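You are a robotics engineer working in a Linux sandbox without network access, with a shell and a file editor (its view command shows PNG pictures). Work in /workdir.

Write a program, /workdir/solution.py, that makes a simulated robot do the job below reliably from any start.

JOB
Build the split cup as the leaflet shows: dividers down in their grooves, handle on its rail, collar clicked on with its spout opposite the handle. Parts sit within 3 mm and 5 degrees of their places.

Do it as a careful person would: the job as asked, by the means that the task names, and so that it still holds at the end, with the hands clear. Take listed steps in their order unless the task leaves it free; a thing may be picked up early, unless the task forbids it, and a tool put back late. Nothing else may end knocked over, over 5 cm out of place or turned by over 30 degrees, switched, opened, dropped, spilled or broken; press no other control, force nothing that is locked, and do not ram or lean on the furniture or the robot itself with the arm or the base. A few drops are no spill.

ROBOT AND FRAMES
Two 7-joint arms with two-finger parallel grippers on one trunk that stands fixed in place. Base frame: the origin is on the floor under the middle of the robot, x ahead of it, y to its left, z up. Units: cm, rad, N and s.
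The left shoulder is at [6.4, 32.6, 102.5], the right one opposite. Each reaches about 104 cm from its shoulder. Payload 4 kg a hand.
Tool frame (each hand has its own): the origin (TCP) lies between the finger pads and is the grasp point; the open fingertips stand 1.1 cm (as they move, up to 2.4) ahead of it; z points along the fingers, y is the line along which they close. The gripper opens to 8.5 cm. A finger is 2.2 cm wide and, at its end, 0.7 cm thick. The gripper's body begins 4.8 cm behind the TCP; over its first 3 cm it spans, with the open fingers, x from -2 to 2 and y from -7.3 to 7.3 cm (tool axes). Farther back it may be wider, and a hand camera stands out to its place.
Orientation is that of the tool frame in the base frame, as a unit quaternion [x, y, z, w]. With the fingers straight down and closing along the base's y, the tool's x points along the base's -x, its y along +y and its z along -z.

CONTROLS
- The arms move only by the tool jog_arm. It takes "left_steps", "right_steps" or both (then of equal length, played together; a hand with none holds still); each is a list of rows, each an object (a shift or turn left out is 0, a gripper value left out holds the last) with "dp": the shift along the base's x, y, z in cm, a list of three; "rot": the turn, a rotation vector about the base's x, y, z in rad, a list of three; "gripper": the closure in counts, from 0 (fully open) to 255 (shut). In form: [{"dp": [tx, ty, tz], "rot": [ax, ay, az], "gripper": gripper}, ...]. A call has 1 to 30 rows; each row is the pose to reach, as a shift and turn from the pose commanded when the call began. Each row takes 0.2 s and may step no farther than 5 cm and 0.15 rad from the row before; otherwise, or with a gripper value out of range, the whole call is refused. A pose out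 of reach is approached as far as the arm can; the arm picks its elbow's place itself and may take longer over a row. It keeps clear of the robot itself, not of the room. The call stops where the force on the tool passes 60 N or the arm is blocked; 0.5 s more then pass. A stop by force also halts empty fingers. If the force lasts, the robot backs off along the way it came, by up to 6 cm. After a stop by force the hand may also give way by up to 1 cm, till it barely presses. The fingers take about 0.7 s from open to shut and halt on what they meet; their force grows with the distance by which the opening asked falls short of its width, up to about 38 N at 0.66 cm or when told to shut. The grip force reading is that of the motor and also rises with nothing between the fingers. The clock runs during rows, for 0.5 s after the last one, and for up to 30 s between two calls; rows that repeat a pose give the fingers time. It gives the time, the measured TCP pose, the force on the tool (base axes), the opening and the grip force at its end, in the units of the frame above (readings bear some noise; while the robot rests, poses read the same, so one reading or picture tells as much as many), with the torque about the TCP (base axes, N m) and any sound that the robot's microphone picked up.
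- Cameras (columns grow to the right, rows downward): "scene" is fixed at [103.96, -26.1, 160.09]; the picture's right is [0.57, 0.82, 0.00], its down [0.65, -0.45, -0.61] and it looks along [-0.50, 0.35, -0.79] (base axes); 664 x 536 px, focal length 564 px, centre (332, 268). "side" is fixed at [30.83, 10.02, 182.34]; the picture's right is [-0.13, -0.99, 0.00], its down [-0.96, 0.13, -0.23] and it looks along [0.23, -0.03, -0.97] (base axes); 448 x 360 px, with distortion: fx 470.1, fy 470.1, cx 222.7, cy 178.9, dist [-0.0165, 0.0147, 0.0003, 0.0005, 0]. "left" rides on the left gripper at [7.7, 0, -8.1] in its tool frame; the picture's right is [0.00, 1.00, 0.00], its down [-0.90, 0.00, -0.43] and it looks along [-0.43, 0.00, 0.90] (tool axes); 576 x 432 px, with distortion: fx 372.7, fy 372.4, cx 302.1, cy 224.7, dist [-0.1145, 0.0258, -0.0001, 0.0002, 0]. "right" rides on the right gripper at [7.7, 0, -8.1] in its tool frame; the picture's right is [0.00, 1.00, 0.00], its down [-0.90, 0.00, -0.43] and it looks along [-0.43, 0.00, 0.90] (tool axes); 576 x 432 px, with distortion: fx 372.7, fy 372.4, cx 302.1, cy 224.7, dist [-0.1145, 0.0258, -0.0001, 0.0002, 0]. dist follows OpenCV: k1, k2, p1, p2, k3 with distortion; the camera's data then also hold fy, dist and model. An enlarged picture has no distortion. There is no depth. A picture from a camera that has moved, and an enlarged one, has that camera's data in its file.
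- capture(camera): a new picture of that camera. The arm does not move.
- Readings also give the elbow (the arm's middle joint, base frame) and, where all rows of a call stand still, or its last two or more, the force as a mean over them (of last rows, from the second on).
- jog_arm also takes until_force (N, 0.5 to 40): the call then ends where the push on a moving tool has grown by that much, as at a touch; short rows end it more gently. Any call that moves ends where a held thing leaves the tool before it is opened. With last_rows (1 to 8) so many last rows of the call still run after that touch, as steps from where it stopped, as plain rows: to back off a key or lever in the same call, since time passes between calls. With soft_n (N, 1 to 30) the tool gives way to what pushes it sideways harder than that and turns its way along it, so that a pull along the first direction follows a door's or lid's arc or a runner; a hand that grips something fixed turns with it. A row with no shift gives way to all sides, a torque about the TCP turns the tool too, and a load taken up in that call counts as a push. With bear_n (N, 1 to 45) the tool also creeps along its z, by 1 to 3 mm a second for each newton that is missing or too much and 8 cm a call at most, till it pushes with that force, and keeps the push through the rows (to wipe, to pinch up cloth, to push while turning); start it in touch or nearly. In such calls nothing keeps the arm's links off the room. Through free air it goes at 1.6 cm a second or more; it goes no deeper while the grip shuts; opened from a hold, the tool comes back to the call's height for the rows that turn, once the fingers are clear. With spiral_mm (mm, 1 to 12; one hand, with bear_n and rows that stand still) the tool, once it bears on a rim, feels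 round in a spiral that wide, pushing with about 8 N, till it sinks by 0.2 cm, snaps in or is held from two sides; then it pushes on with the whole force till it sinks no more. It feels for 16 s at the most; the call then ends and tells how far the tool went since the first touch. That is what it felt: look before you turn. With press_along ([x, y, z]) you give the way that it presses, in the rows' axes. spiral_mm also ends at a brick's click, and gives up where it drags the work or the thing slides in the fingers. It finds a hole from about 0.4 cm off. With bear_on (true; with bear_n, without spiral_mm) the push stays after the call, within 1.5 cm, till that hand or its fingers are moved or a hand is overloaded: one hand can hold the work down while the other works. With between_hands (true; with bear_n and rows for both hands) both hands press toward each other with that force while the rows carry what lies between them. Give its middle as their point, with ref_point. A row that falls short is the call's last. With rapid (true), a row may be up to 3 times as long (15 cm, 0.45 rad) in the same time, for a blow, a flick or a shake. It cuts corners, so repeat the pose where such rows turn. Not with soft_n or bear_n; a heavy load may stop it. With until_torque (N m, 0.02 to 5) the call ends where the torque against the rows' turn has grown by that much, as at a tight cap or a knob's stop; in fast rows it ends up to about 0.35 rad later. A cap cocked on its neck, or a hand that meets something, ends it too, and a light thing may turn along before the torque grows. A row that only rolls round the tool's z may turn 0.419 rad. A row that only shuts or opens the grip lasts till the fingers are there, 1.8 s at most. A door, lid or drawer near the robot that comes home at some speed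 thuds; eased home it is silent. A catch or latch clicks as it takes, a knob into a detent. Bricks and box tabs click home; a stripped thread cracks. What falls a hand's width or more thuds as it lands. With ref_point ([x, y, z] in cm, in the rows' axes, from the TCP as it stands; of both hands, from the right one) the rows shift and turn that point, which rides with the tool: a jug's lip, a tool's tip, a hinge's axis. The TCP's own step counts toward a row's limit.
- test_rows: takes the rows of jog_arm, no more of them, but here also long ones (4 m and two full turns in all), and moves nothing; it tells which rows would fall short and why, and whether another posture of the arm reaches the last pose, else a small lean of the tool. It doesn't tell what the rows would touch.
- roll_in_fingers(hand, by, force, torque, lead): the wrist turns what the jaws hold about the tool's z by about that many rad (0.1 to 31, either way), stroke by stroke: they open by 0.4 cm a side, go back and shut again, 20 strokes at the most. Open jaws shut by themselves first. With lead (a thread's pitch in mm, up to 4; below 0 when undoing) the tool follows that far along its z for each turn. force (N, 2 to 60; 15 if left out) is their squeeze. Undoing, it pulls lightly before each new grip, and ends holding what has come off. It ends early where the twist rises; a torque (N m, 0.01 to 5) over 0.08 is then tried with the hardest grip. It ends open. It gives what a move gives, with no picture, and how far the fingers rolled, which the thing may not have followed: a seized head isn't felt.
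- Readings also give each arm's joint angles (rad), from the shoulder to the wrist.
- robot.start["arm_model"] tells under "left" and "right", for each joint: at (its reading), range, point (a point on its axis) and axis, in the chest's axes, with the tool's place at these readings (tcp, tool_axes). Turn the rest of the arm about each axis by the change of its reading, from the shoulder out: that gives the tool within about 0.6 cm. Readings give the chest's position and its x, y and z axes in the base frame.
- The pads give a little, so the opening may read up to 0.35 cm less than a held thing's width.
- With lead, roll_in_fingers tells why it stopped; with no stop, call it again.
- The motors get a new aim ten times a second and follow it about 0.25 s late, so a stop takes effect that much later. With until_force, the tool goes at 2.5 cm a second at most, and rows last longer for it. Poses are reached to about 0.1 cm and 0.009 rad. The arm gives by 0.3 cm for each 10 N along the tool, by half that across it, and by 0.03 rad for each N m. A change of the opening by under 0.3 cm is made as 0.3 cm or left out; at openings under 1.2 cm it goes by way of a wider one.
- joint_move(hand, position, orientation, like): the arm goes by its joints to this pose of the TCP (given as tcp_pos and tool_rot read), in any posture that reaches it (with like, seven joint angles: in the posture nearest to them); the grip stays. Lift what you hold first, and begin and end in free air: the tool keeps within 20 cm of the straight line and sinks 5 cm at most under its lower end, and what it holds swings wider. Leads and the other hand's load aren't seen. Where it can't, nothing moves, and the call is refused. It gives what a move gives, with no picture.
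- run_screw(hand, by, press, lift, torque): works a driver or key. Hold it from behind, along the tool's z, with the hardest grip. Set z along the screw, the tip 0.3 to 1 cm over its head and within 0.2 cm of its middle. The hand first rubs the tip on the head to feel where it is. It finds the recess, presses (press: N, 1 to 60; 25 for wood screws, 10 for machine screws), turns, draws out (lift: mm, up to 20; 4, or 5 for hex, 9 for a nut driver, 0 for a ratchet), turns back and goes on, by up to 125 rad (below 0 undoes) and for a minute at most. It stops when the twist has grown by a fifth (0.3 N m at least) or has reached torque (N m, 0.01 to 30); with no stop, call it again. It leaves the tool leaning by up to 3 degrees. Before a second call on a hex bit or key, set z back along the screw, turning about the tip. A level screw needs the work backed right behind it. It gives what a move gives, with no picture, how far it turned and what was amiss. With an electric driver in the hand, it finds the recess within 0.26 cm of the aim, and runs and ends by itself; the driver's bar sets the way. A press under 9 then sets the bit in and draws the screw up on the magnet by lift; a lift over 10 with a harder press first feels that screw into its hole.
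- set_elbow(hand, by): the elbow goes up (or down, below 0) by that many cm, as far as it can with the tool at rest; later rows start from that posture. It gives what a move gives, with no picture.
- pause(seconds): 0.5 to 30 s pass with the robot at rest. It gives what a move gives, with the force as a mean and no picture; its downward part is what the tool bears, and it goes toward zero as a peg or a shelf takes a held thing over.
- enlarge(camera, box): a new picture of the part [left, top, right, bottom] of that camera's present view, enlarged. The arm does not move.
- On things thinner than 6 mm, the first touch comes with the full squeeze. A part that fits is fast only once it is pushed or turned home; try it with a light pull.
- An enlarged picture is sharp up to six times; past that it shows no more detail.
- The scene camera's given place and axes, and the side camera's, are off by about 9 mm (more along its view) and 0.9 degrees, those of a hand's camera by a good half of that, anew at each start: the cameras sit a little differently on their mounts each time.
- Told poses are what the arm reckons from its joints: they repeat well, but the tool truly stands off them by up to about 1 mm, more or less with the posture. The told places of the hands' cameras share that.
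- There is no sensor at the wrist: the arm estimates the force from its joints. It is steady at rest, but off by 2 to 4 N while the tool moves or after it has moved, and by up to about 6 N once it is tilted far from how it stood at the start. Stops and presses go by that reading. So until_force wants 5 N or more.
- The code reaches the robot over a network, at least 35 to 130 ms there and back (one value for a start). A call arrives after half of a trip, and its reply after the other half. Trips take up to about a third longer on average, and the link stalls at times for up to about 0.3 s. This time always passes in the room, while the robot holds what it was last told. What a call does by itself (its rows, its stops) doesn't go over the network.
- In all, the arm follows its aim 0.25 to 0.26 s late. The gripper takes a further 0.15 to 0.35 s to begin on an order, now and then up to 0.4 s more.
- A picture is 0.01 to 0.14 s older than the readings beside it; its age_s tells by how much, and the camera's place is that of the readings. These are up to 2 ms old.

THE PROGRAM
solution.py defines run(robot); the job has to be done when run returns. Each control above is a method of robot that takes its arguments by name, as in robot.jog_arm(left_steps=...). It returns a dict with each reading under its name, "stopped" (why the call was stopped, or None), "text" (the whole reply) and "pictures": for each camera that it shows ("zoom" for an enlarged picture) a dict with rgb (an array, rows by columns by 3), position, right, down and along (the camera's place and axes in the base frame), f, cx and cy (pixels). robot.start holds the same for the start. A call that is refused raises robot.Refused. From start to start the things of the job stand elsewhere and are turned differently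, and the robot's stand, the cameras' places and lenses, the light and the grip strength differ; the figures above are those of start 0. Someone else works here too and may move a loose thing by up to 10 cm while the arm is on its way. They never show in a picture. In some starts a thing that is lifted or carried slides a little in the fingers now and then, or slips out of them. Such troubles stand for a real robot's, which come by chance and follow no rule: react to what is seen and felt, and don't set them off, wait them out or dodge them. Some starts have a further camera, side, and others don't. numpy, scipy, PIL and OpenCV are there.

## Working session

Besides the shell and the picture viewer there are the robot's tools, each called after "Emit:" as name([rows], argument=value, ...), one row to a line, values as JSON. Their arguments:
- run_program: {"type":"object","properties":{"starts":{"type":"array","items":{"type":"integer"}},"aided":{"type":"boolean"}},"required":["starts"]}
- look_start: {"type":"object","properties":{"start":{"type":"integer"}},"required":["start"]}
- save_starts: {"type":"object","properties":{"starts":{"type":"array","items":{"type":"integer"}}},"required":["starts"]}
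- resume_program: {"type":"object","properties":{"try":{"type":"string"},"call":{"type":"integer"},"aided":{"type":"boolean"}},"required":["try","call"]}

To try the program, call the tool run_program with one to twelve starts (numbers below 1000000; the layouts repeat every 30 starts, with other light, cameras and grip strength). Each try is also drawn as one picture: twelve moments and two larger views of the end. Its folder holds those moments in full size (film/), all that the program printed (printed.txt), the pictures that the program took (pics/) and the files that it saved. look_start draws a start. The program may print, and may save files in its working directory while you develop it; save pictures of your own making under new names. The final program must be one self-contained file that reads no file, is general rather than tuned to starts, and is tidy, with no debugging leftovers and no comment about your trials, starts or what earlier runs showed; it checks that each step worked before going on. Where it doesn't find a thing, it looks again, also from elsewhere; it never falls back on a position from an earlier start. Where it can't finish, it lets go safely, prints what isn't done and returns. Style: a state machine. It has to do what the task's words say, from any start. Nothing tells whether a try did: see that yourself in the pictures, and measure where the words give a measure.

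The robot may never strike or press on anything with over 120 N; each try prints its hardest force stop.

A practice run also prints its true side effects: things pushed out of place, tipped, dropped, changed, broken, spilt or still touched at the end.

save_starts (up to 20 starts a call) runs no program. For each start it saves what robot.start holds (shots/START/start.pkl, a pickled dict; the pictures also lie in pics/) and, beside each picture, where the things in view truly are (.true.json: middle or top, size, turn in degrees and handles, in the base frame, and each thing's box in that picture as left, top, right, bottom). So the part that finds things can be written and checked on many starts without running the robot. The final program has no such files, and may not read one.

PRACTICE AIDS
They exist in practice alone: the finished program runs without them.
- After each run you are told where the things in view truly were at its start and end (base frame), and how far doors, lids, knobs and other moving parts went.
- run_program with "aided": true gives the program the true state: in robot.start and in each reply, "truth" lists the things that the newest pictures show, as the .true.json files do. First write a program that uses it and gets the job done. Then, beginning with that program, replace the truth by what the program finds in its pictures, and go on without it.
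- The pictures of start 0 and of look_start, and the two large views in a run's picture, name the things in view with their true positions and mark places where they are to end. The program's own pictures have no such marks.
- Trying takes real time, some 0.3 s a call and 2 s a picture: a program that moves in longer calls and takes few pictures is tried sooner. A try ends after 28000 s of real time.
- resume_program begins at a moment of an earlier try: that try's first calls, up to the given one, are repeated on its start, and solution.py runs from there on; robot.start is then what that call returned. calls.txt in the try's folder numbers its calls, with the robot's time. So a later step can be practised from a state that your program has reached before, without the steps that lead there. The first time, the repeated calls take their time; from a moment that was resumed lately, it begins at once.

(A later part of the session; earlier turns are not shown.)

View /tmp/m.png

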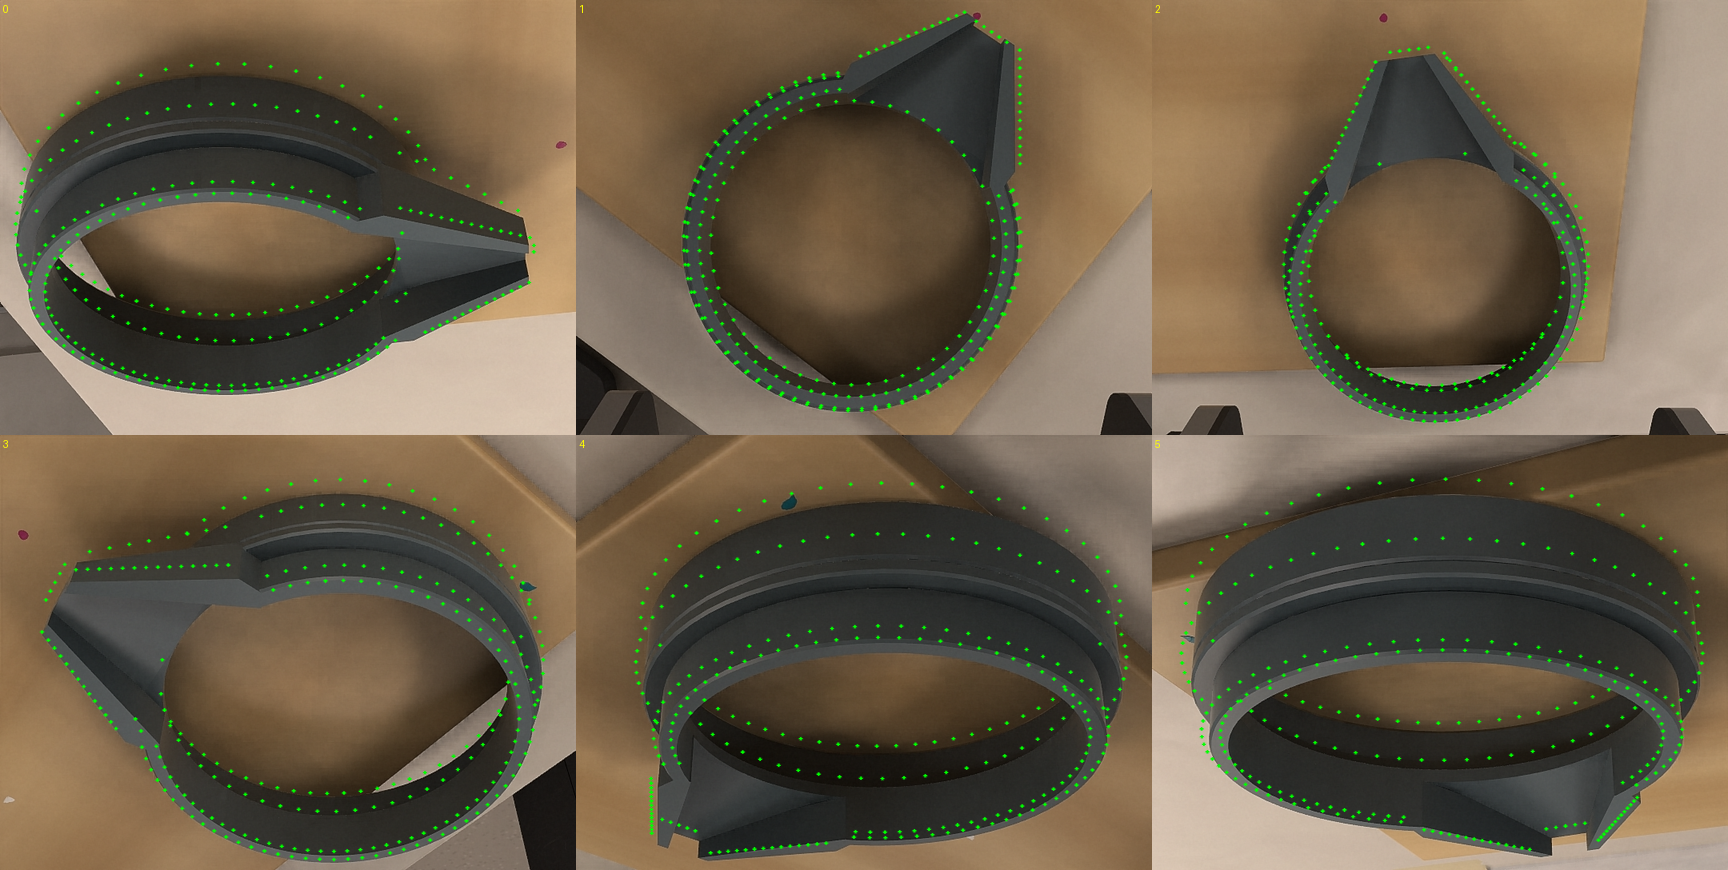

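```bash
cd /workdir && wc -l src/*.py dev/*.py && cat src/a_geom.py src/b_shape.py src/c_parts.py
```

```text
    92 src/a_geom.py
    80 src/b_shape.py
   132 src/c_parts.py
   238 src/d_fit.py
   167 src/e_find.py
   186 src/f_arm.py
   110 src/g_things.py
   159 src/h_bench.py
   452 src/i_job.py
    65 dev/ba.py
    63 dev/base.py
    16 dev/calls.py
    38 dev/dbg.py
     6 dev/ed.py
    29 dev/fake.py
    47 dev/geo2.py
    35 dev/geo_cup.py
    59 dev/geo_parts.py
    11 dev/joints.py
     8 dev/lay.py
    58 dev/lib.py
    14 dev/mont.py
    14 dev/moves.py
    35 dev/replay.py
    15 dev/show.py
    21 dev/surv.py
    55 dev/tail.py
    17 dev/x_geo.py
    10 dev/x_survey.py
  2232 total
import itertools
import math
from dataclasses import dataclass
from typing import NamedTuple

import cv2
import numpy as np
from scipy import ndimage
from scipy.spatial import ConvexHull
from scipy.spatial.distance import cdist
from scipy.spatial.transform import Rotation

# ---------------------------------------------------------------- poses

rad = math.radians
UP = np.array([0.0, 0.0, 1.0])


def unit(v):
    return v / max(np.linalg.norm(v), 1e-12)


def wrap(angle):
    return (angle + math.pi) % (2 * math.pi) - math.pi


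def rotvec(matrix):
    return Rotation.from_matrix(matrix[:3, :3]).as_rotvec()


def pose(position=(0, 0, 0), turn=(0, 0, 0)):
    """4x4 pose from a position and a rotation vector."""
    result = np.eye(4)
    result[:3, :3] = Rotation.from_rotvec(np.array(turn, float)).as_matrix()
    result[:3, 3] = position
    return result


def spin(x=0.0, y=0.0, z=0.0):
    return pose(turn=(x, y, z))


def shift(x=0.0, y=0.0, z=0.0):
    return pose((x, y, z))


def inverse(frame):
    return np.linalg.inv(frame)


def apply(frame, points):
    return np.asarray(points, float) @ frame[:3, :3].T + frame[:3, 3]


def apart(a, b):
    """Distance and angle between two poses."""
    return np.linalg.norm(a[:3, 3] - b[:3, 3]), np.linalg.norm(rotvec(inverse(a) @ b))


def heading_of(v):
    return math.atan2(v[1], v[0])


def toward(angle):
    return np.array([math.cos(angle), math.sin(angle), 0.0])


def angle_between(a, b):
    return math.atan2(np.linalg.norm(np.cross(a, b)), np.dot(a, b))


def swing(a, b):
    """Rotation vector of the shortest turn from direction a to direction b."""
    return unit(np.cross(a, b)) * angle_between(a, b)


def straight(start, target, pace, turns=0):
    """Poses, one for each row, that lead to the target, with so many whole twists on top."""
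    lean = swing(start[:3, 2], target[:3, 2])
    twist = rotvec(inverse(pose(turn=lean) @ start) @ target)[2] + 2 * math.pi * turns
    travel = target[:3, 3] - start[:3, 3]
    turning = math.hypot(twist, np.linalg.norm(lean))
    count = max(1, math.ceil(max(np.linalg.norm(travel) / pace, turning / 0.13)))
    return [pose(start[:3, 3] + travel * s, lean * s) @ pose(turn=rotvec(start)) @ spin(z=twist * s)
            for s in np.arange(1, count + 1) / count]


def tool_down(position, heading, pitch=0.0):
    """Fingers down, the camera facing `heading`; pitch swings the fingers that way."""
    return pose(position, (0, 0, heading)) @ spin(y=math.pi - pitch)


# ---------------------------------------------------------------- shapes

class Shape:
    """A thing as convex solids, which hide what lies behind them, and sampled edges."""

    def __init__(self, channel=(0.33, 0.34, 0.33), outline_only=False):
        self.channel = np.array(channel, np.float32)
        self.outline_only = outline_only
        self.solids = []
        self.planes = np.zeros((0, 8, 4))
        self.points = np.zeros((0, 3))
        self.tangents = np.zeros((0, 3))
        self.dark_sides = np.zeros((0, 3))
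        self.radii = np.zeros(0)
        self.groups = np.zeros(0, int)

    def solid(self, corners):
        corners = np.array(corners, float)
        planes = np.unique(ConvexHull(corners).equations.round(6), axis=0)
        self.solids.append(corners)
        self.planes = np.concatenate([self.planes, np.resize(planes, (1, 8, 4))])

    def box(self, xs, ys, zs):
        self.solid(list(itertools.product(xs, ys, zs)))

    def tube(self, radii, zs, start=0.0, end=2 * math.pi, pieces=24):
        for a, b in itertools.pairwise(np.linspace(start, end, pieces + 1)):
            self.solid([toward(t) * r + UP * z for t in (a, b) for r in radii for z in zs])

    def samples(self, points, tangents, dark_sides, radius, group):
        self.points = np.vstack([self.points, points])
        self.tangents = np.vstack([self.tangents, np.broadcast_to(tangents, points.shape)])
        self.dark_sides = np.vstack([self.dark_sides, np.broadcast_to(dark_sides, points.shape)])
        self.radii = np.r_[self.radii, np.full(len(points), radius)]
        self.groups = np.r_[self.groups, np.full(len(points), group)]

    def line(self, a, b, count, radius=0.0, group=0, dark_side=(0, 0, 0)):
        """A straight edge; `radius` is that of its rounding, about the line from a to b."""
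        a, b = np.array(a, float), np.array(b, float)
        share = (np.arange(count)[:, None] + 1) / (count + 1)
        self.samples(a + (b - a) * share, unit(b - a), dark_side, radius, group)

    def arc(self, r, z, count, start=0.0, end=2 * math.pi, group=0, dark_side=0):
        """A round edge; dark_side is 1 where it is darker outside, -1 inside, 0 either."""
        t = start + (end - start) * (np.arange(count) + 0.5) / count
        radial = np.c_[np.cos(t), np.sin(t), np.zeros(count)]
        self.samples(radial * r + UP * z, np.cross(UP, radial), radial * dark_side, 0.0, group)

    def prism(self, outline, along, counts, radius=0.0):
        """The edges of a closed outline swept by the vector `along`."""
        outline = np.array(outline, float)
        for a, b, count in zip(outline, np.roll(outline, -1, 0), counts):
            self.line(a, b, count, radius)
            self.line(a + along, b + along, count, radius)
            self.line(a, a + along, round(np.linalg.norm(along) * 2.5), radius)

    def crossed(self, eye, points, until):
        """Whether each ray from eye to its point, up to that share of its length, meets a solid."""
        normals, offsets = self.planes[..., :3].reshape(-1, 3), self.planes[..., 3].ravel()
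        start = normals @ eye + offsets
        rate = (points - eye) @ normals.T
        rate[np.abs(rate) < 1e-9] = 1e-9
        cut = -start / rate
        grid = (len(points), len(self.planes), 8)
        enter = np.where(rate < 0, cut, 0.0).reshape(grid).max(2)
        leave = np.where(rate > 0, cut, np.inf).reshape(grid).min(2)
        return (enter < np.minimum(leave, np.reshape(until, (-1, 1)))).any(1)

    def distance(self, points):
        """Distance of each point from the nearest solid (a lower bound; negative inside)."""
        normals, offsets = self.planes[..., :3].reshape(-1, 3), self.planes[..., 3].ravel()
        by_faces = (points @ normals.T + offsets).reshape(len(points), -1, 8).max(2)
        low, high = np.array([(solid.min(0), solid.max(0)) for solid in self.solids]).swapaxes(0, 1)
        by_box = np.linalg.norm(points[:, None] - np.clip(points[:, None], low, high), axis=2)
        return np.where(by_box > 0, np.maximum(by_faces, by_box), by_faces).min(1)

    def corners(self):
        return np.concatenate(self.solids)


# The cup's origin is the middle of its foot; its x points at the rail. Lengths are in cm.
CUP_INNER, CUP_OUTER, CUP_HEIGHT, CUP_FLOOR = 4.15, 4.44, 8.5, 0.4
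GROOVES = {"teal": 0.89, "pink": 2.575}
RAIL_X, RAIL_FOOT, RAIL_TOP = 5.0, 1.5, 6.55
RIM, OUTER_RIM, RIBS, RAIL = range(4)
DIVIDER_HEIGHT, DIVIDER_SHOULDER, DIVIDER_HALF, TAB_HALF = 10.55, 7.86, 0.11, 1.29
DIVIDER_WIDTHS = {"teal": 7.93, "pink": 6.15}
HANDLE_HEIGHT = 5.0
COLLAR_SKIRT, COLLAR_HEIGHT, COLLAR_WALL = 1.11, 2.52, 4.31
RING, SPOUT = range(2)
CHANNELS = {"teal": (-1, 0, 1), "pink": (1, -2, 1), "purple": (0, -1, 1)}


def cup_shape():
    shape = Shape()
    shape.tube((CUP_INNER, CUP_OUTER), (0, CUP_HEIGHT))
    shape.arc(CUP_INNER, CUP_HEIGHT, 90, group=RIM, dark_side=-1)
    shape.arc(CUP_OUTER, CUP_HEIGHT, 60, group=OUTER_RIM, dark_side=1)
    for mirror in itertools.product((1, -1), (1, -1), (1,)):
        m = np.array(mirror)
        for (groove, end), side in itertools.product(zip(GROOVES.values(), (3.46, 2.57)), (1, -1)):
            near, far = groove + side * 0.145, groove + side * 0.355
            wall = math.sqrt(CUP_INNER ** 2 - far ** 2)
            section = ((near, CUP_FLOOR), (far, CUP_FLOOR), (near, 7.7), (far, 8.27))
            shape.solid([m * (x, y, z) for x in (end, wall) for y, z in section])
            shape.line(m * (end, near, 3), m * (end, near, 7.7), 6, group=RIBS)
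            shape.line(m * (end, far, 3), m * (end, far, 8.2), 6, group=RIBS)
    shape.box((4.85, 5.15), (-0.7, 0.7), (RAIL_FOOT, 6.3))
    shape.box((4.4, 4.85), (-0.25, 0.25), (RAIL_FOOT, 6.3))
    shape.box((4.4, 5.58), (-1.03, 1.03), (1.0, RAIL_FOOT))
    for side in (-1, 1):
        for x in (4.85, 5.15):
            shape.line((x, 0.7 * side, RAIL_FOOT), (x, 0.7 * side, 6.3), 16, group=RAIL)
        shape.line((4.5, 1.03 * side, RAIL_FOOT), (5.58, 1.03 * side, RAIL_FOOT), 4, group=RAIL)
    shape.line((5.58, -1.03, 1.0), (5.58, 1.03, 1.0), 7, group=RAIL)
    return shape


def divider_shape(colour):
    """Origin at the middle of the lower edge, x along the width."""
    shape = Shape(CHANNELS[colour], outline_only=True)
    w, t, tab = DIVIDER_WIDTHS[colour] / 2, DIVIDER_HALF, TAB_HALF
    low, top = DIVIDER_SHOULDER, DIVIDER_HEIGHT
    shape.box((-w, w), (-t, t), (0, low))
    shape.box((-tab, tab), (-t, t), (low, top))
    for y in (-t, t):
        for k in (1, -1):
            shape.line((k * w, y, 0.3), (k * w, y, low), 18)
            shape.line((k * w, y, low), (k * tab, y, low), 7)
            shape.line((k * tab, y, low), (k * tab, y, top - 0.3), 6)
        shape.line((0.2 - w, y, 0), (w - 0.2, y, 0), 14)
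        shape.line((0.3 - tab, y, top), (tab - 0.3, y, top), 6)
    return shape


def handle_shape():
    """Origin at the lower end of the slot, x toward the loop."""
    shape = Shape(CHANNELS["purple"], outline_only=True)
    height, rounding = (0, HANDLE_HEIGHT), 0.12
    for k in (1, -1):
        shape.box((-0.45, 0.2), (0.74 * k, 1.035 * k), height)
        shape.box((-0.45, -0.2), (0.33 * k, 0.74 * k), height)
    shape.box((0.2, 0.52), (-1.035, 1.035), height)
    half = [(-0.2, 0.33), (-0.45, 0.33), (-0.45, 1.035), (0.52, 1.035)]
    outline = [(x, y, 0) for x, y in half] + [(x, -y, 0) for x, y in half[::-1]]
    shape.prism(outline, UP * HANDLE_HEIGHT, (0, 3, 4, 8, 4, 3, 0, 0))
    loop = ((0.52, 0.18), (3.63, 0.18), (3.63, 4.82), (0.52, 4.82),
            (0.52, 4.38), (2.97, 4.38), (2.97, 0.62), (0.52, 0.62))
    for xs, zs in (((0.52, 3.63), (0.18, 0.62)), ((0.52, 3.63), (4.38, 4.82)),
                   ((2.97, 3.63), (0.18, 4.82))):
        shape.box(xs, (-0.675, 0.675), zs)
    shape.prism([(x, -0.675, z) for x, z in loop], np.array([0, 1.35, 0]),
                (10, 14, 10, 0, 6, 8, 6, 0), rounding)
    return shape


def collar_shape():
    """Origin in the middle of the skirt's lower end, x toward the spout."""
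    shape = Shape((1, 0, 0))
    inner, outer, skirt, top = 4.145, 4.47, COLLAR_SKIRT, COLLAR_HEIGHT
    gap = (0.62, 2 * math.pi - 0.62)
    shape.tube((4.58, 4.95), (0, skirt))
    shape.tube((inner, outer), (skirt, top), *gap, 20)
    shape.tube((inner, outer), (skirt, 1.3), -gap[0], gap[0], 4)
    shape.solid([(inner, y, z) for y in (-2.2, 2.2) for z in (0.95, 1.3)]
                + [(6.89, y, z) for y in (-0.76, 0.76) for z in (2.0, 2.17)])
    for k in (1, -1):
        shape.solid([(4.1, k * y, z) for y in (2.27, 2.67) for z in (skirt, top)]
                    + [(6.89, k * y, z) for y in (0.6, 0.76) for z in (2.07, top)])
        shape.line((4.1, k * 2.67, top), (6.89, k * 0.76, top), 14, group=SPOUT)
        shape.line((4.1, k * 2.67, skirt), (6.89, k * 0.76, 2.07), 8, group=SPOUT)
    shape.line((6.89, -0.76, 2.07), (6.89, 0.76, 2.07), 5, group=SPOUT)
    shape.arc(inner, top, 60, *gap)
    shape.arc(outer, top, 60, *gap)
    shape.arc(inner, skirt, 50)
    shape.arc(4.95, 0, 60, dark_side=-1)
    shape.arc(4.58, 0, 60, dark_side=1)
    return shape


def fingertip(gap):
    """How far the fingertips stand ahead of the TCP at this opening."""
    return 2.4 - 1.3 * (gap / 8.52) ** 2


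def hand_shape(gap):
    """The hand in its tool frame, a little oversize, as it hides things from a camera."""
    shape, tip, half = Shape(), fingertip(gap), gap / 2
    for k in (1, -1):
        shape.box((-1.25, 1.25), (k * max(half - 0.08, 0), k * (half + 1.4)), (tip - 4, tip + 0.15))
        shape.solid([(x, k * y, z) for x in (-1.9, 1.9) for y, z in (
            (half + 0.3, tip - 1.7), (half + 1.8, tip - 1.7), (half + 0.3, -7), (7.5, -5))])
    shape.box((-4.0, 4.0), (-4.5, 4.5), (-30, -7))
    return shape


def hand_spheres(gap):
    """The hand, its camera and the wrist as rows of x, y, z and radius in the tool frame."""
    tip, half = fingertip(gap), gap / 2
    spheres = [(x, k * (half + 0.37), tip - back, 0.42) for k in (1, -1)
               for x in (-0.75, 0, 0.75) for back in (0.4, 1.1, 1.8, 2.5)]
    for k in (1, -1):
        spheres += [(x, k * (half + 0.95), tip - back, 0.35)
                    for x in (-0.4, 0.4) for back in (0.65, 1.3, 2.0, 2.7)]
        spheres += [(0, k * (half + 1.2), tip - 4.2, 1.3), (0, k * (half + 2.2), tip - 5.2, 1.5),
                    (0, k * (half / 2 + 3.2), -4.5, 1.8)]
    spheres += [(0, y, -6.8, 2.0) for y in (-5.3, -2.6, 0, 2.6, 5.3)]
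    spheres += [(0, 0, z, 4.7) for z in (-12, -17, -22, -27, -31)]
    spheres += [(8.2, 0, -9.2, 3.1), (5.5, 0, -12, 2.0), (6, 0, -18, 4.5)]
    return np.array(spheres)
```

```bash
cd /workdir && cat src/d_fit.py src/e_find.py
```

```text
# ---------------------------------------------------------------- pictures and model fitting

class View:
    """An undistorted picture with its camera's told pose and the bodies that may hide things."""

    def __init__(self, picture, mount, blockers=()):
        axes = np.stack([picture["right"], picture["down"], picture["along"]], 1)
        self.told = pose(picture["position"], rotvec(axes))
        self.rgb = np.asarray(picture["rgb"], np.float32)
        self.f = picture["f"]
        self.centre = np.array([picture["cx"], picture["cy"]]) - 0.5
        self.mount = mount
        self.play = np.zeros(6)
        self.looseness = 1.0
        self.blockers = list(blockers)
        self.layers = {}

    @property
    def camera(self):
        return self.told @ self.mount.error @ pose(self.play[:3], self.play[3:])

    def pixels(self, local):
        return self.centre + self.f * local[..., :2] / np.maximum(local[..., 2:], 0.1)

    def project(self, points):
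        return self.pixels(apply(inverse(self.camera), points))

    def ray(self, pixel):
        return unit(self.camera[:3, :3] @ np.r_[(pixel - self.centre) / self.f, 1.0])

    def inside(self, pixels, margin=3):
        size = np.array(self.rgb.shape[1::-1])
        return ((pixels > margin) & (pixels < size - 1 - margin)).all(-1)

    def layer(self, channel, blur):
        key = (tuple(channel), blur)
        if key not in self.layers:
            self.layers[key] = cv2.GaussianBlur(self.rgb @ channel, (0, 0), blur)
        return self.layers[key]

    def unblocked(self, points, owner):
        return in_sight(self.camera[:3, 3], points, [b for b in self.blockers if b[0] is not owner])


def in_sight(eye, points, bodies):
    """Whether each point is clear of all (shape, frame) bodies as seen from the eye."""
    clear = np.ones(len(points), bool)
    for shape, frame in bodies:
        back = inverse(frame)
        clear &= ~shape.crossed(apply(back, eye), apply(back, points), 0.995)
    return clear


class Mount:
    """How a camera truly sits relative to its told pose, and how it sees white."""

    def __init__(self):
        self.error = np.eye(4)
        self.white = None


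def lookup(image, pixels):
    pixels = pixels.astype(np.float32)
    return cv2.remap(image, pixels[..., 0], pixels[..., 1], cv2.INTER_LINEAR,
                     borderMode=cv2.BORDER_REPLICATE)


class Edges(NamedTuple):
    """The edges of a shape, or some groups of them, and the shape's place in a model."""

    shape: Shape
    groups: tuple = None
    place: np.ndarray = np.eye(4)


def visible_edges(edges, frame, view):
    """Edge samples in sight: their points (model frame), picture normals and whether signed.

    A signed normal points to the darker side, or on an outline away from the thing.
    """
    shape, groups, frame = edges.shape, edges.groups, frame @ edges.place
    local = inverse(view.camera) @ frame
    eye = inverse(local)[:3, 3]
    index = np.arange(len(shape.points))
    if groups is not None:
        index = index[np.isin(shape.groups, groups)]
    points, tangents, radii = shape.points[index], shape.tangents[index], shape.radii[index]
    reach = np.linalg.norm(points - eye, axis=1)
    across = np.cross((points - eye) / reach[:, None], tangents)
    openness = np.linalg.norm(across, axis=1)
    across /= np.maximum(openness, 1e-6)[:, None]
    keep = (openness > 0.15) & view.inside(view.pixels(apply(local, points)))
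    if shape.outline_only:
        plus = shape.crossed(eye, points + across * 0.015, 9)
        keep &= plus != shape.crossed(eye, points - across * 0.015, 9)
        across[plus] *= -1
        points = points + across * radii[:, None]
        keep &= ~shape.crossed(eye, points + across * 0.15, 9)
        signed = np.ones(len(points), bool)
    else:
        side = (across * shape.dark_sides[index]).sum(1)
        across[side < 0] *= -1
        signed = side != 0
        keep &= ~(shape.crossed(eye, points + across * 0.03, 1 - 0.15 / reach)
                  & shape.crossed(eye, points - across * 0.03, 1 - 0.15 / reach))
    keep &= view.unblocked(apply(frame, points), shape)
    points, tangents, across = points[keep], tangents[keep], across[keep]
    here = view.pixels(apply(local, points))
    along = view.pixels(apply(local, points + 0.01 * tangents)) - here
    normals = along[:, ::-1] * [1, -1] / np.linalg.norm(along, axis=1, keepdims=True)
    outward = view.pixels(apply(local, points + 0.01 * across)) - here
    normals *= np.where((normals * outward).sum(1) < 0, -1, 1)[:, None]
    return apply(edges.place, points), normals, signed[keep]


def edge_profiles(shape, view, pixels, normals, signed, reach, blur):
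    """Edge strength at whole-pixel steps from -reach to reach along each normal."""
    steps = np.arange(-reach - 1, reach + 2)[None, :, None]
    line = pixels[:, None] + normals[:, None] * steps
    along = (normals[:, ::-1] * [1, -1])[:, None] * max(1.5, blur)
    image = view.layer(shape.channel, blur)
    values = sum(lookup(image, line + k * along) for k in (-1, 0, 1)) / 3
    fall = (values[:, :-2] - values[:, 2:]) * blur
    return np.where(signed[:, None], np.maximum(fall, 0), np.abs(fall))


class Matches:
    """For each edge sample seen in a view, the strongest picture edges within `span` cm."""

    def __init__(self, edges, frame, view, span):
        self.view, shape = view, edges.shape
        self.points, self.normals, signed = visible_edges(edges, frame, view)
        self.scale = view.f / np.linalg.norm(frame[:3, 3] - view.camera[:3, 3])
        if len(self.points) == 0:
            return
        reach = max(4, round(span * self.scale))
        pixels = view.project(apply(frame, self.points))
        blur = 1.0 if reach < 12 else 1.6
        strength = edge_profiles(shape, view, pixels, self.normals, signed, reach, blur)
        before, middle, after = strength[:, :-2], strength[:, 1:-1], strength[:, 2:]
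        floor = 6.0 if shape.outline_only else 1.5
        peaks = np.where((middle >= before) & (middle > after) & (middle > floor), middle, 0)
        exact = np.arange(1 - reach, reach) + 0.5 * (before - after) / np.minimum(
            before - 2 * middle + after, -1e-6)
        best = np.argsort(-peaks, 1)[:, :3]
        peaks = np.take_along_axis(peaks, best, 1)
        self.targets = (pixels * self.normals).sum(1)[:, None] + np.take_along_axis(exact, best, 1)
        self.targets[peaks == 0] = 1e6
        self.trust = peaks / (peaks[:, :1] + floor)

    def misses(self, local, width):
        """Distance in pixels from each sample to its likeliest edge, and a weight for it."""
        miss = (self.view.pixels(local) * self.normals).sum(1)[:, None] - self.targets
        weight = self.trust / (1 + (miss / width) ** 2) ** 2
        pick = weight.argmax(1)[:, None]
        return np.take_along_axis(miss, pick, 1)[:, 0], np.take_along_axis(weight, pick, 1)[:, 0]


FREE = (3.0, 3.0, 3.0, 0.5, 0.5, 0.5)
UPRIGHT = (3.0, 3.0, 3.0, 1e-4, 1e-4, 0.05)
UNTURNED = (3.0, 3.0, 3.0, 1e-4, 1e-4, 1e-4)
TILTED = (3.0, 3.0, 3.0, 0.3, 0.3, 1e-4)
TOLD_SPREAD = (0.025, 0.025, 0.025, 5e-4, 5e-4, 5e-4)
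MOUNT_SPREAD = (0.5, 0.5, 0.5, 0.008, 0.008, 0.008)
DAMPING = 2000.0


def fit(model, views, guess, spread, spans, pivot=None, mount=None, register=False):
    """Pose of a model (a list of Edges) that lays it on the pictures, and the share that agrees.

    `spread` is how far the pose may differ from the guess, along and about the axes of `pivot`
    (a frame in the model). Each picture's told pose has a little play, which `register` keeps.
    With `mount`, that camera's mounting error is fitted too.
    """
    pivot = np.eye(4) if pivot is None else pivot
    frame, agreement = guess @ pivot, 0.0
    for span in spans:
        slack = np.repeat([30 if mount and span > 0.3 else 1, 1], 3)
        told = [TOLD_SPREAD * slack * view.looseness for view in views]
        firmness = np.concatenate([spread, MOUNT_SPREAD] + told) ** -2.0
        found = [Matches(edges, frame @ inverse(pivot), view, span) for view in views for edges in model]
        for narrowing in (0.7, 0.5, 0.35, 0.25, 0.25):
            drift = inverse(guess @ pivot) @ frame
            error = mount.error if mount else np.eye(4)
            state = np.concatenate([drift[:3, 3], rotvec(drift), error[:3, 3], rotvec(error)]
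                                   + [view.play for view in views])
            matrix, slope = np.diag(firmness), firmness * state
            agreeing = seen = 0
            for match in [match for match in found if len(match.points)]:
                k, points = views.index(match.view), apply(inverse(pivot), match.points)
                to_camera = inverse(match.view.camera) @ frame
                local = apply(to_camera, points)
                miss, weight = match.misses(local, max(1.2, narrowing * span * match.scale))
                agreeing += (np.abs(miss) < max(1.3, 0.04 * match.scale)).sum()
                seen += len(miss)
                by_point = np.c_[match.normals, -(match.normals * local[:, :2]).sum(1) / local[:, 2]]
                by_point *= match.view.f / local[:, 2:]
                by_shift = by_point @ to_camera[:3, :3]
                by_camera = -np.c_[by_point, np.cross(local, by_point)]
                rows = np.zeros((len(miss), len(state)))
                rows[:, :6] = np.c_[by_shift, np.cross(points, by_shift)]
                rows[:, 6:12] = by_camera * (match.view.mount is mount)
                rows[:, 12 + 6 * k:18 + 6 * k] = by_camera
                matrix += rows.T @ (rows * weight[:, None])
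                slope += rows.T @ (miss * weight)
            matrix[range(3, 6), range(3, 6)] += DAMPING
            step = -np.linalg.solve(matrix, slope)
            frame = frame @ pose(step[:3], step[3:6])
            for view, change in zip(views, step[12:].reshape(-1, 6)):
                view.play = view.play + change
            if mount:
                mount.error = mount.error @ pose(step[6:9], step[9:12])
            agreement = agreeing / max(seen, 20 * len(views))
    for view in views:
        if register:
            view.told, view.looseness = view.camera @ inverse(view.mount.error), 0.3
        view.play = np.zeros(6)
    return frame @ inverse(pivot), agreement


def edge_score(edges, frame, views, blur):
    """Mean edge strength under those of the edges that are in sight at this pose."""
    values = [np.zeros(10)]
    for view in views:
        points, normals, signed = visible_edges(edges, frame, view)
        if len(points):
            pixels = view.project(apply(frame, points))
            strength = edge_profiles(edges.shape, view, pixels, normals, signed, 0, blur)
            values.append(np.sqrt(strength[:, 0]))
    return np.concatenate(values).mean()


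def best_turn(model, frame, views, blur=2.0):
    """The pose, turned about its own z, at which the model's edges show most strongly."""
    return max((frame @ spin(z=turn) for turn in np.arange(0, 2 * math.pi, rad(1.5))),
               key=lambda turned: sum(edge_score(edges, turned, views, blur) for edges in model))


# ---------------------------------------------------------------- finding things

def tint_mask(view, tint):
    """The pixels of a colour, judged against the white of the table."""
    if "tints" not in view.layers:
        logs = np.log(cv2.GaussianBlur(view.rgb, (0, 0), 0.8) + 4)
        light = logs.mean(2)
        pale = (light > np.percentile(light, 55)) & (np.ptp(logs, axis=2) < 0.35) & (light < 5.5)
        if view.mount.white is None:
            view.mount.white = np.median(logs[pale], 0)
        view.layers["tints"] = logs - view.mount.white
    logs = view.layers["tints"]
    red, blue, light = logs[..., 0] - logs[..., 1], logs[..., 2] - logs[..., 1], logs.mean(2)
    if tint == "teal":
        mask = (red < -0.33) & (blue > -0.1) & (blue < 0.35)
    elif tint == "pink":
        mask = (red > 0.55) & (blue > 0.1) & (red > blue)
    elif tint == "purple":
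        mask = (blue > 0.35) & (blue > red + 0.2) & (red > -0.05)
    elif tint == "grey":
        mask = (blue - red > 0.04) & (np.abs(red + 0.1) < 0.12) & (light < -0.25) & (light > -1.9)
        mask = ndimage.binary_opening(ndimage.binary_closing(mask, iterations=1), iterations=1)
    else:
        mask = (blue - red < -0.3) & (blue < -0.15)
    return mask


def open_pixels(view):
    """The pixels in which the camera's own fingers are not in the way."""
    if "open" not in view.layers:
        mask = np.ones(view.rgb.shape[:2], np.uint8)
        shape, frame = view.blockers[0]
        for corners in shape.solids:
            local = apply(inverse(view.camera) @ frame, corners)
            if local[:, 2].min() > 0.5:
                cv2.fillConvexPoly(mask, cv2.convexHull(view.pixels(local).astype(np.int32)), 0)
        view.layers["open"] = cv2.erode(mask, np.ones((15, 15), np.uint8)).astype(np.float32)
    return view.layers["open"]


class Grid:
    """Square cells over a level area; the first index runs along x."""

    def __init__(self, low, high, cell):
        self.low, self.cell = np.array(low[:2], float), cell
        self.size = np.ceil((np.array(high[:2]) - self.low) / cell).astype(int) + 1
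        self.x, self.y = self.low[:, None, None] + cell * np.indices(self.size)

    def warp(self, view, image, z):
        """What the view shows of the level plane at height z; 0 outside the picture."""
        cells = np.array([[0, self.cell, self.low[0]], [self.cell, 0, self.low[1]], [0, 0, z], [0, 0, 1]])
        lens = np.array([[view.f, 0, view.centre[0]], [0, view.f, view.centre[1]], [0, 0, 1]])
        return cv2.warpPerspective(image, lens @ (inverse(view.camera) @ cells)[:3], self.size[::-1],
                                   flags=cv2.INTER_LINEAR | cv2.WARP_INVERSE_MAP)

    def blend(self, views, images, z, doubt):
        """The mean over the views that see each cell, less where few of them do."""
        total = sum(self.warp(v, image * open_pixels(v), z) for v, image in zip(views, images))
        return total / (sum(self.warp(v, open_pixels(v), z) for v in views) + doubt)

    def peak(self, score):
        index = np.unravel_index(score.argmax(), score.shape)
        return float(score[index]), self.x[index], self.y[index]


def find_leaflet(pairs):
    """The sloping plane of the leaflet's print as (normal toward the robot, offset), or None."""
    sift, points = cv2.SIFT_create(), []
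    for pair in pairs:
        (marks_a, codes_a), (marks_b, codes_b) = [
            sift.detectAndCompute(v.rgb.mean(2).astype(np.uint8), open_pixels(v).astype(np.uint8))
            for v in pair]
        if min(len(marks_a), len(marks_b)) < 2:
            continue
        eye_a, eye_b = (view.camera[:3, 3] for view in pair)
        for best, second in cv2.BFMatcher().knnMatch(codes_a, codes_b, k=2):
            rays = np.c_[pair[0].ray(marks_a[best.queryIdx].pt), -pair[1].ray(marks_b[best.trainIdx].pt)]
            depth = np.linalg.lstsq(rays, eye_b - eye_a, rcond=None)[0]
            meets = np.linalg.norm(rays @ depth - (eye_b - eye_a)) < 0.5 and 15 < depth[0] < 100
            if best.distance < 0.8 * second.distance and meets:
                points.append(eye_a + rays[:, 0] * depth[0])
    if len(points) < 25:
        return None
    points, chance, inliers = np.array(points), np.random.default_rng(0), []
    for a, b, c in points[chance.integers(len(points), size=(3000, 3))]:
        normal = unit(np.cross(b - a, c - a))
        if abs(normal[0]) > 0.6:
            inliers = max(inliers, points[np.abs((points - a) @ normal) < 0.7], key=len)
    if len(inliers) < 25:
        return None
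    middle = inliers.mean(0)
    normal = np.linalg.svd(inliers - middle, full_matrices=False)[2][2]
    normal *= -np.sign(normal[0])
    return normal, -normal @ middle


def find_rim(views, grid, heights):
    """Score and middle of the likeliest sharp ring of the cup's size that is darker inside."""
    reach = round((CUP_INNER + 1.5) / grid.cell)
    offsets = np.indices((2 * reach + 1,) * 2) - reach
    radii = np.maximum(np.hypot(*offsets), 1)
    sharp, soft = (np.exp(-0.5 * ((radii * grid.cell - CUP_INNER) / w) ** 2) for w in (0.15, 0.6))
    kernels = (offsets / radii * (sharp / sharp.sum() - 0.8 * soft / soft.sum())).astype(np.float32)
    greys = [np.log(cv2.GaussianBlur(view.rgb.mean(2), (0, 0), 0.7) + 4) for view in views]
    found = []
    for z in heights:
        total = seen = 0
        for view, grey in zip(views, greys):
            valid = ndimage.minimum_filter(grid.warp(view, open_pixels(view), z), 3)
            slope = np.array(np.gradient(grid.warp(view, grey, z)))
            slope *= valid / (np.hypot(*slope) + 0.05)
            score = sum(cv2.filter2D(s, -1, kernel) for s, kernel in zip(slope, kernels))
            total, seen = total + ndimage.maximum_filter(score, 5), seen + valid
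        value, x, y = grid.peak(cv2.blur(total, (3, 3)) / (cv2.blur(seen, (reach, reach)) + 1))
        found.append((value, np.array([x, y, z])))
    return max(found, key=lambda entry: entry[0])


def find_table_edge(views, grid, z):
    """The x of the long line where the picture turns lighter toward the things."""
    slopes = []
    for view in views:
        valid = ndimage.minimum_filter(grid.warp(view, open_pixels(view), z), 5) > 0.99
        slope = np.gradient(grid.warp(view, np.log(view.rgb[..., 2] + 4), z), axis=0)
        slopes.append(np.percentile(np.where(valid, slope, 0), 40, axis=1))
    strength = np.sum(np.maximum(slopes, 0), 0)
    return grid.x[np.flatnonzero(strength > 0.35 * strength.max())[-1], 0]


def fill_boards(wood):
    """The mask with each large patch filled to the rectangle round it and the rest left out."""
    filled = np.zeros(wood.shape, np.uint8)
    patches, count = ndimage.label(ndimage.binary_opening(wood, iterations=2))
    for label in range(1, count + 1):
        cells = np.argwhere(patches == label)[:, ::-1].astype(np.int32)
        if len(cells) > 150:
            cv2.fillConvexPoly(filled, cv2.boxPoints(cv2.minAreaRect(cells)).round().astype(np.int32), 1)
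    return filled > 0


def search(shape, tint, rests, views, grid, allowed=True):
    """Resting poses, best first with their scores, at which the shape's edges meet colour borders.

    `rests` are the ways of lying about the grid's origin; each is tried at every turn and cell.
    """
    middle = np.r_[grid.x.mean(), grid.y.mean(), rests[0][2, 3]]
    nearness = []
    for view in views:
        mask = tint_mask(view, tint)
        border = mask & ~ndimage.binary_erosion(mask, border_value=1)
        width = 1.3 * grid.cell * view.f / np.linalg.norm(middle - view.camera[:3, 3])
        distance = cv2.distanceTransform((~border).astype(np.uint8), cv2.DIST_L2, 3)
        nearness.append(1 / (1 + (np.minimum(distance, 500) / width) ** 2))
    points = shape.points[::max(1, len(shape.points) // 80)]
    pad, levels, found = math.ceil(np.linalg.norm(points, axis=1).max() / grid.cell) + 1, {}, []
    wide = Grid(grid.low - pad * grid.cell, grid.low + (grid.size + pad) * grid.cell, grid.cell)
    for rest, turn in itertools.product(rests, np.arange(0, 2 * math.pi, rad(10))):
        frame, score = spin(z=turn) @ rest, np.zeros(grid.size, np.float32)
        for x, y, z in np.round(apply(frame, points) / grid.cell).astype(int) + (pad, pad, 0):
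            if z not in levels:
                levels[z] = wide.blend(views, nearness, z * grid.cell, doubt=0.5)
            score += levels[z][x:x + grid.size[0], y:y + grid.size[1]]
        value, x, y = grid.peak(score * allowed / len(points))
        found.append((value, shift(x, y) @ frame))
    return sorted(found, key=lambda entry: -entry[0])
```

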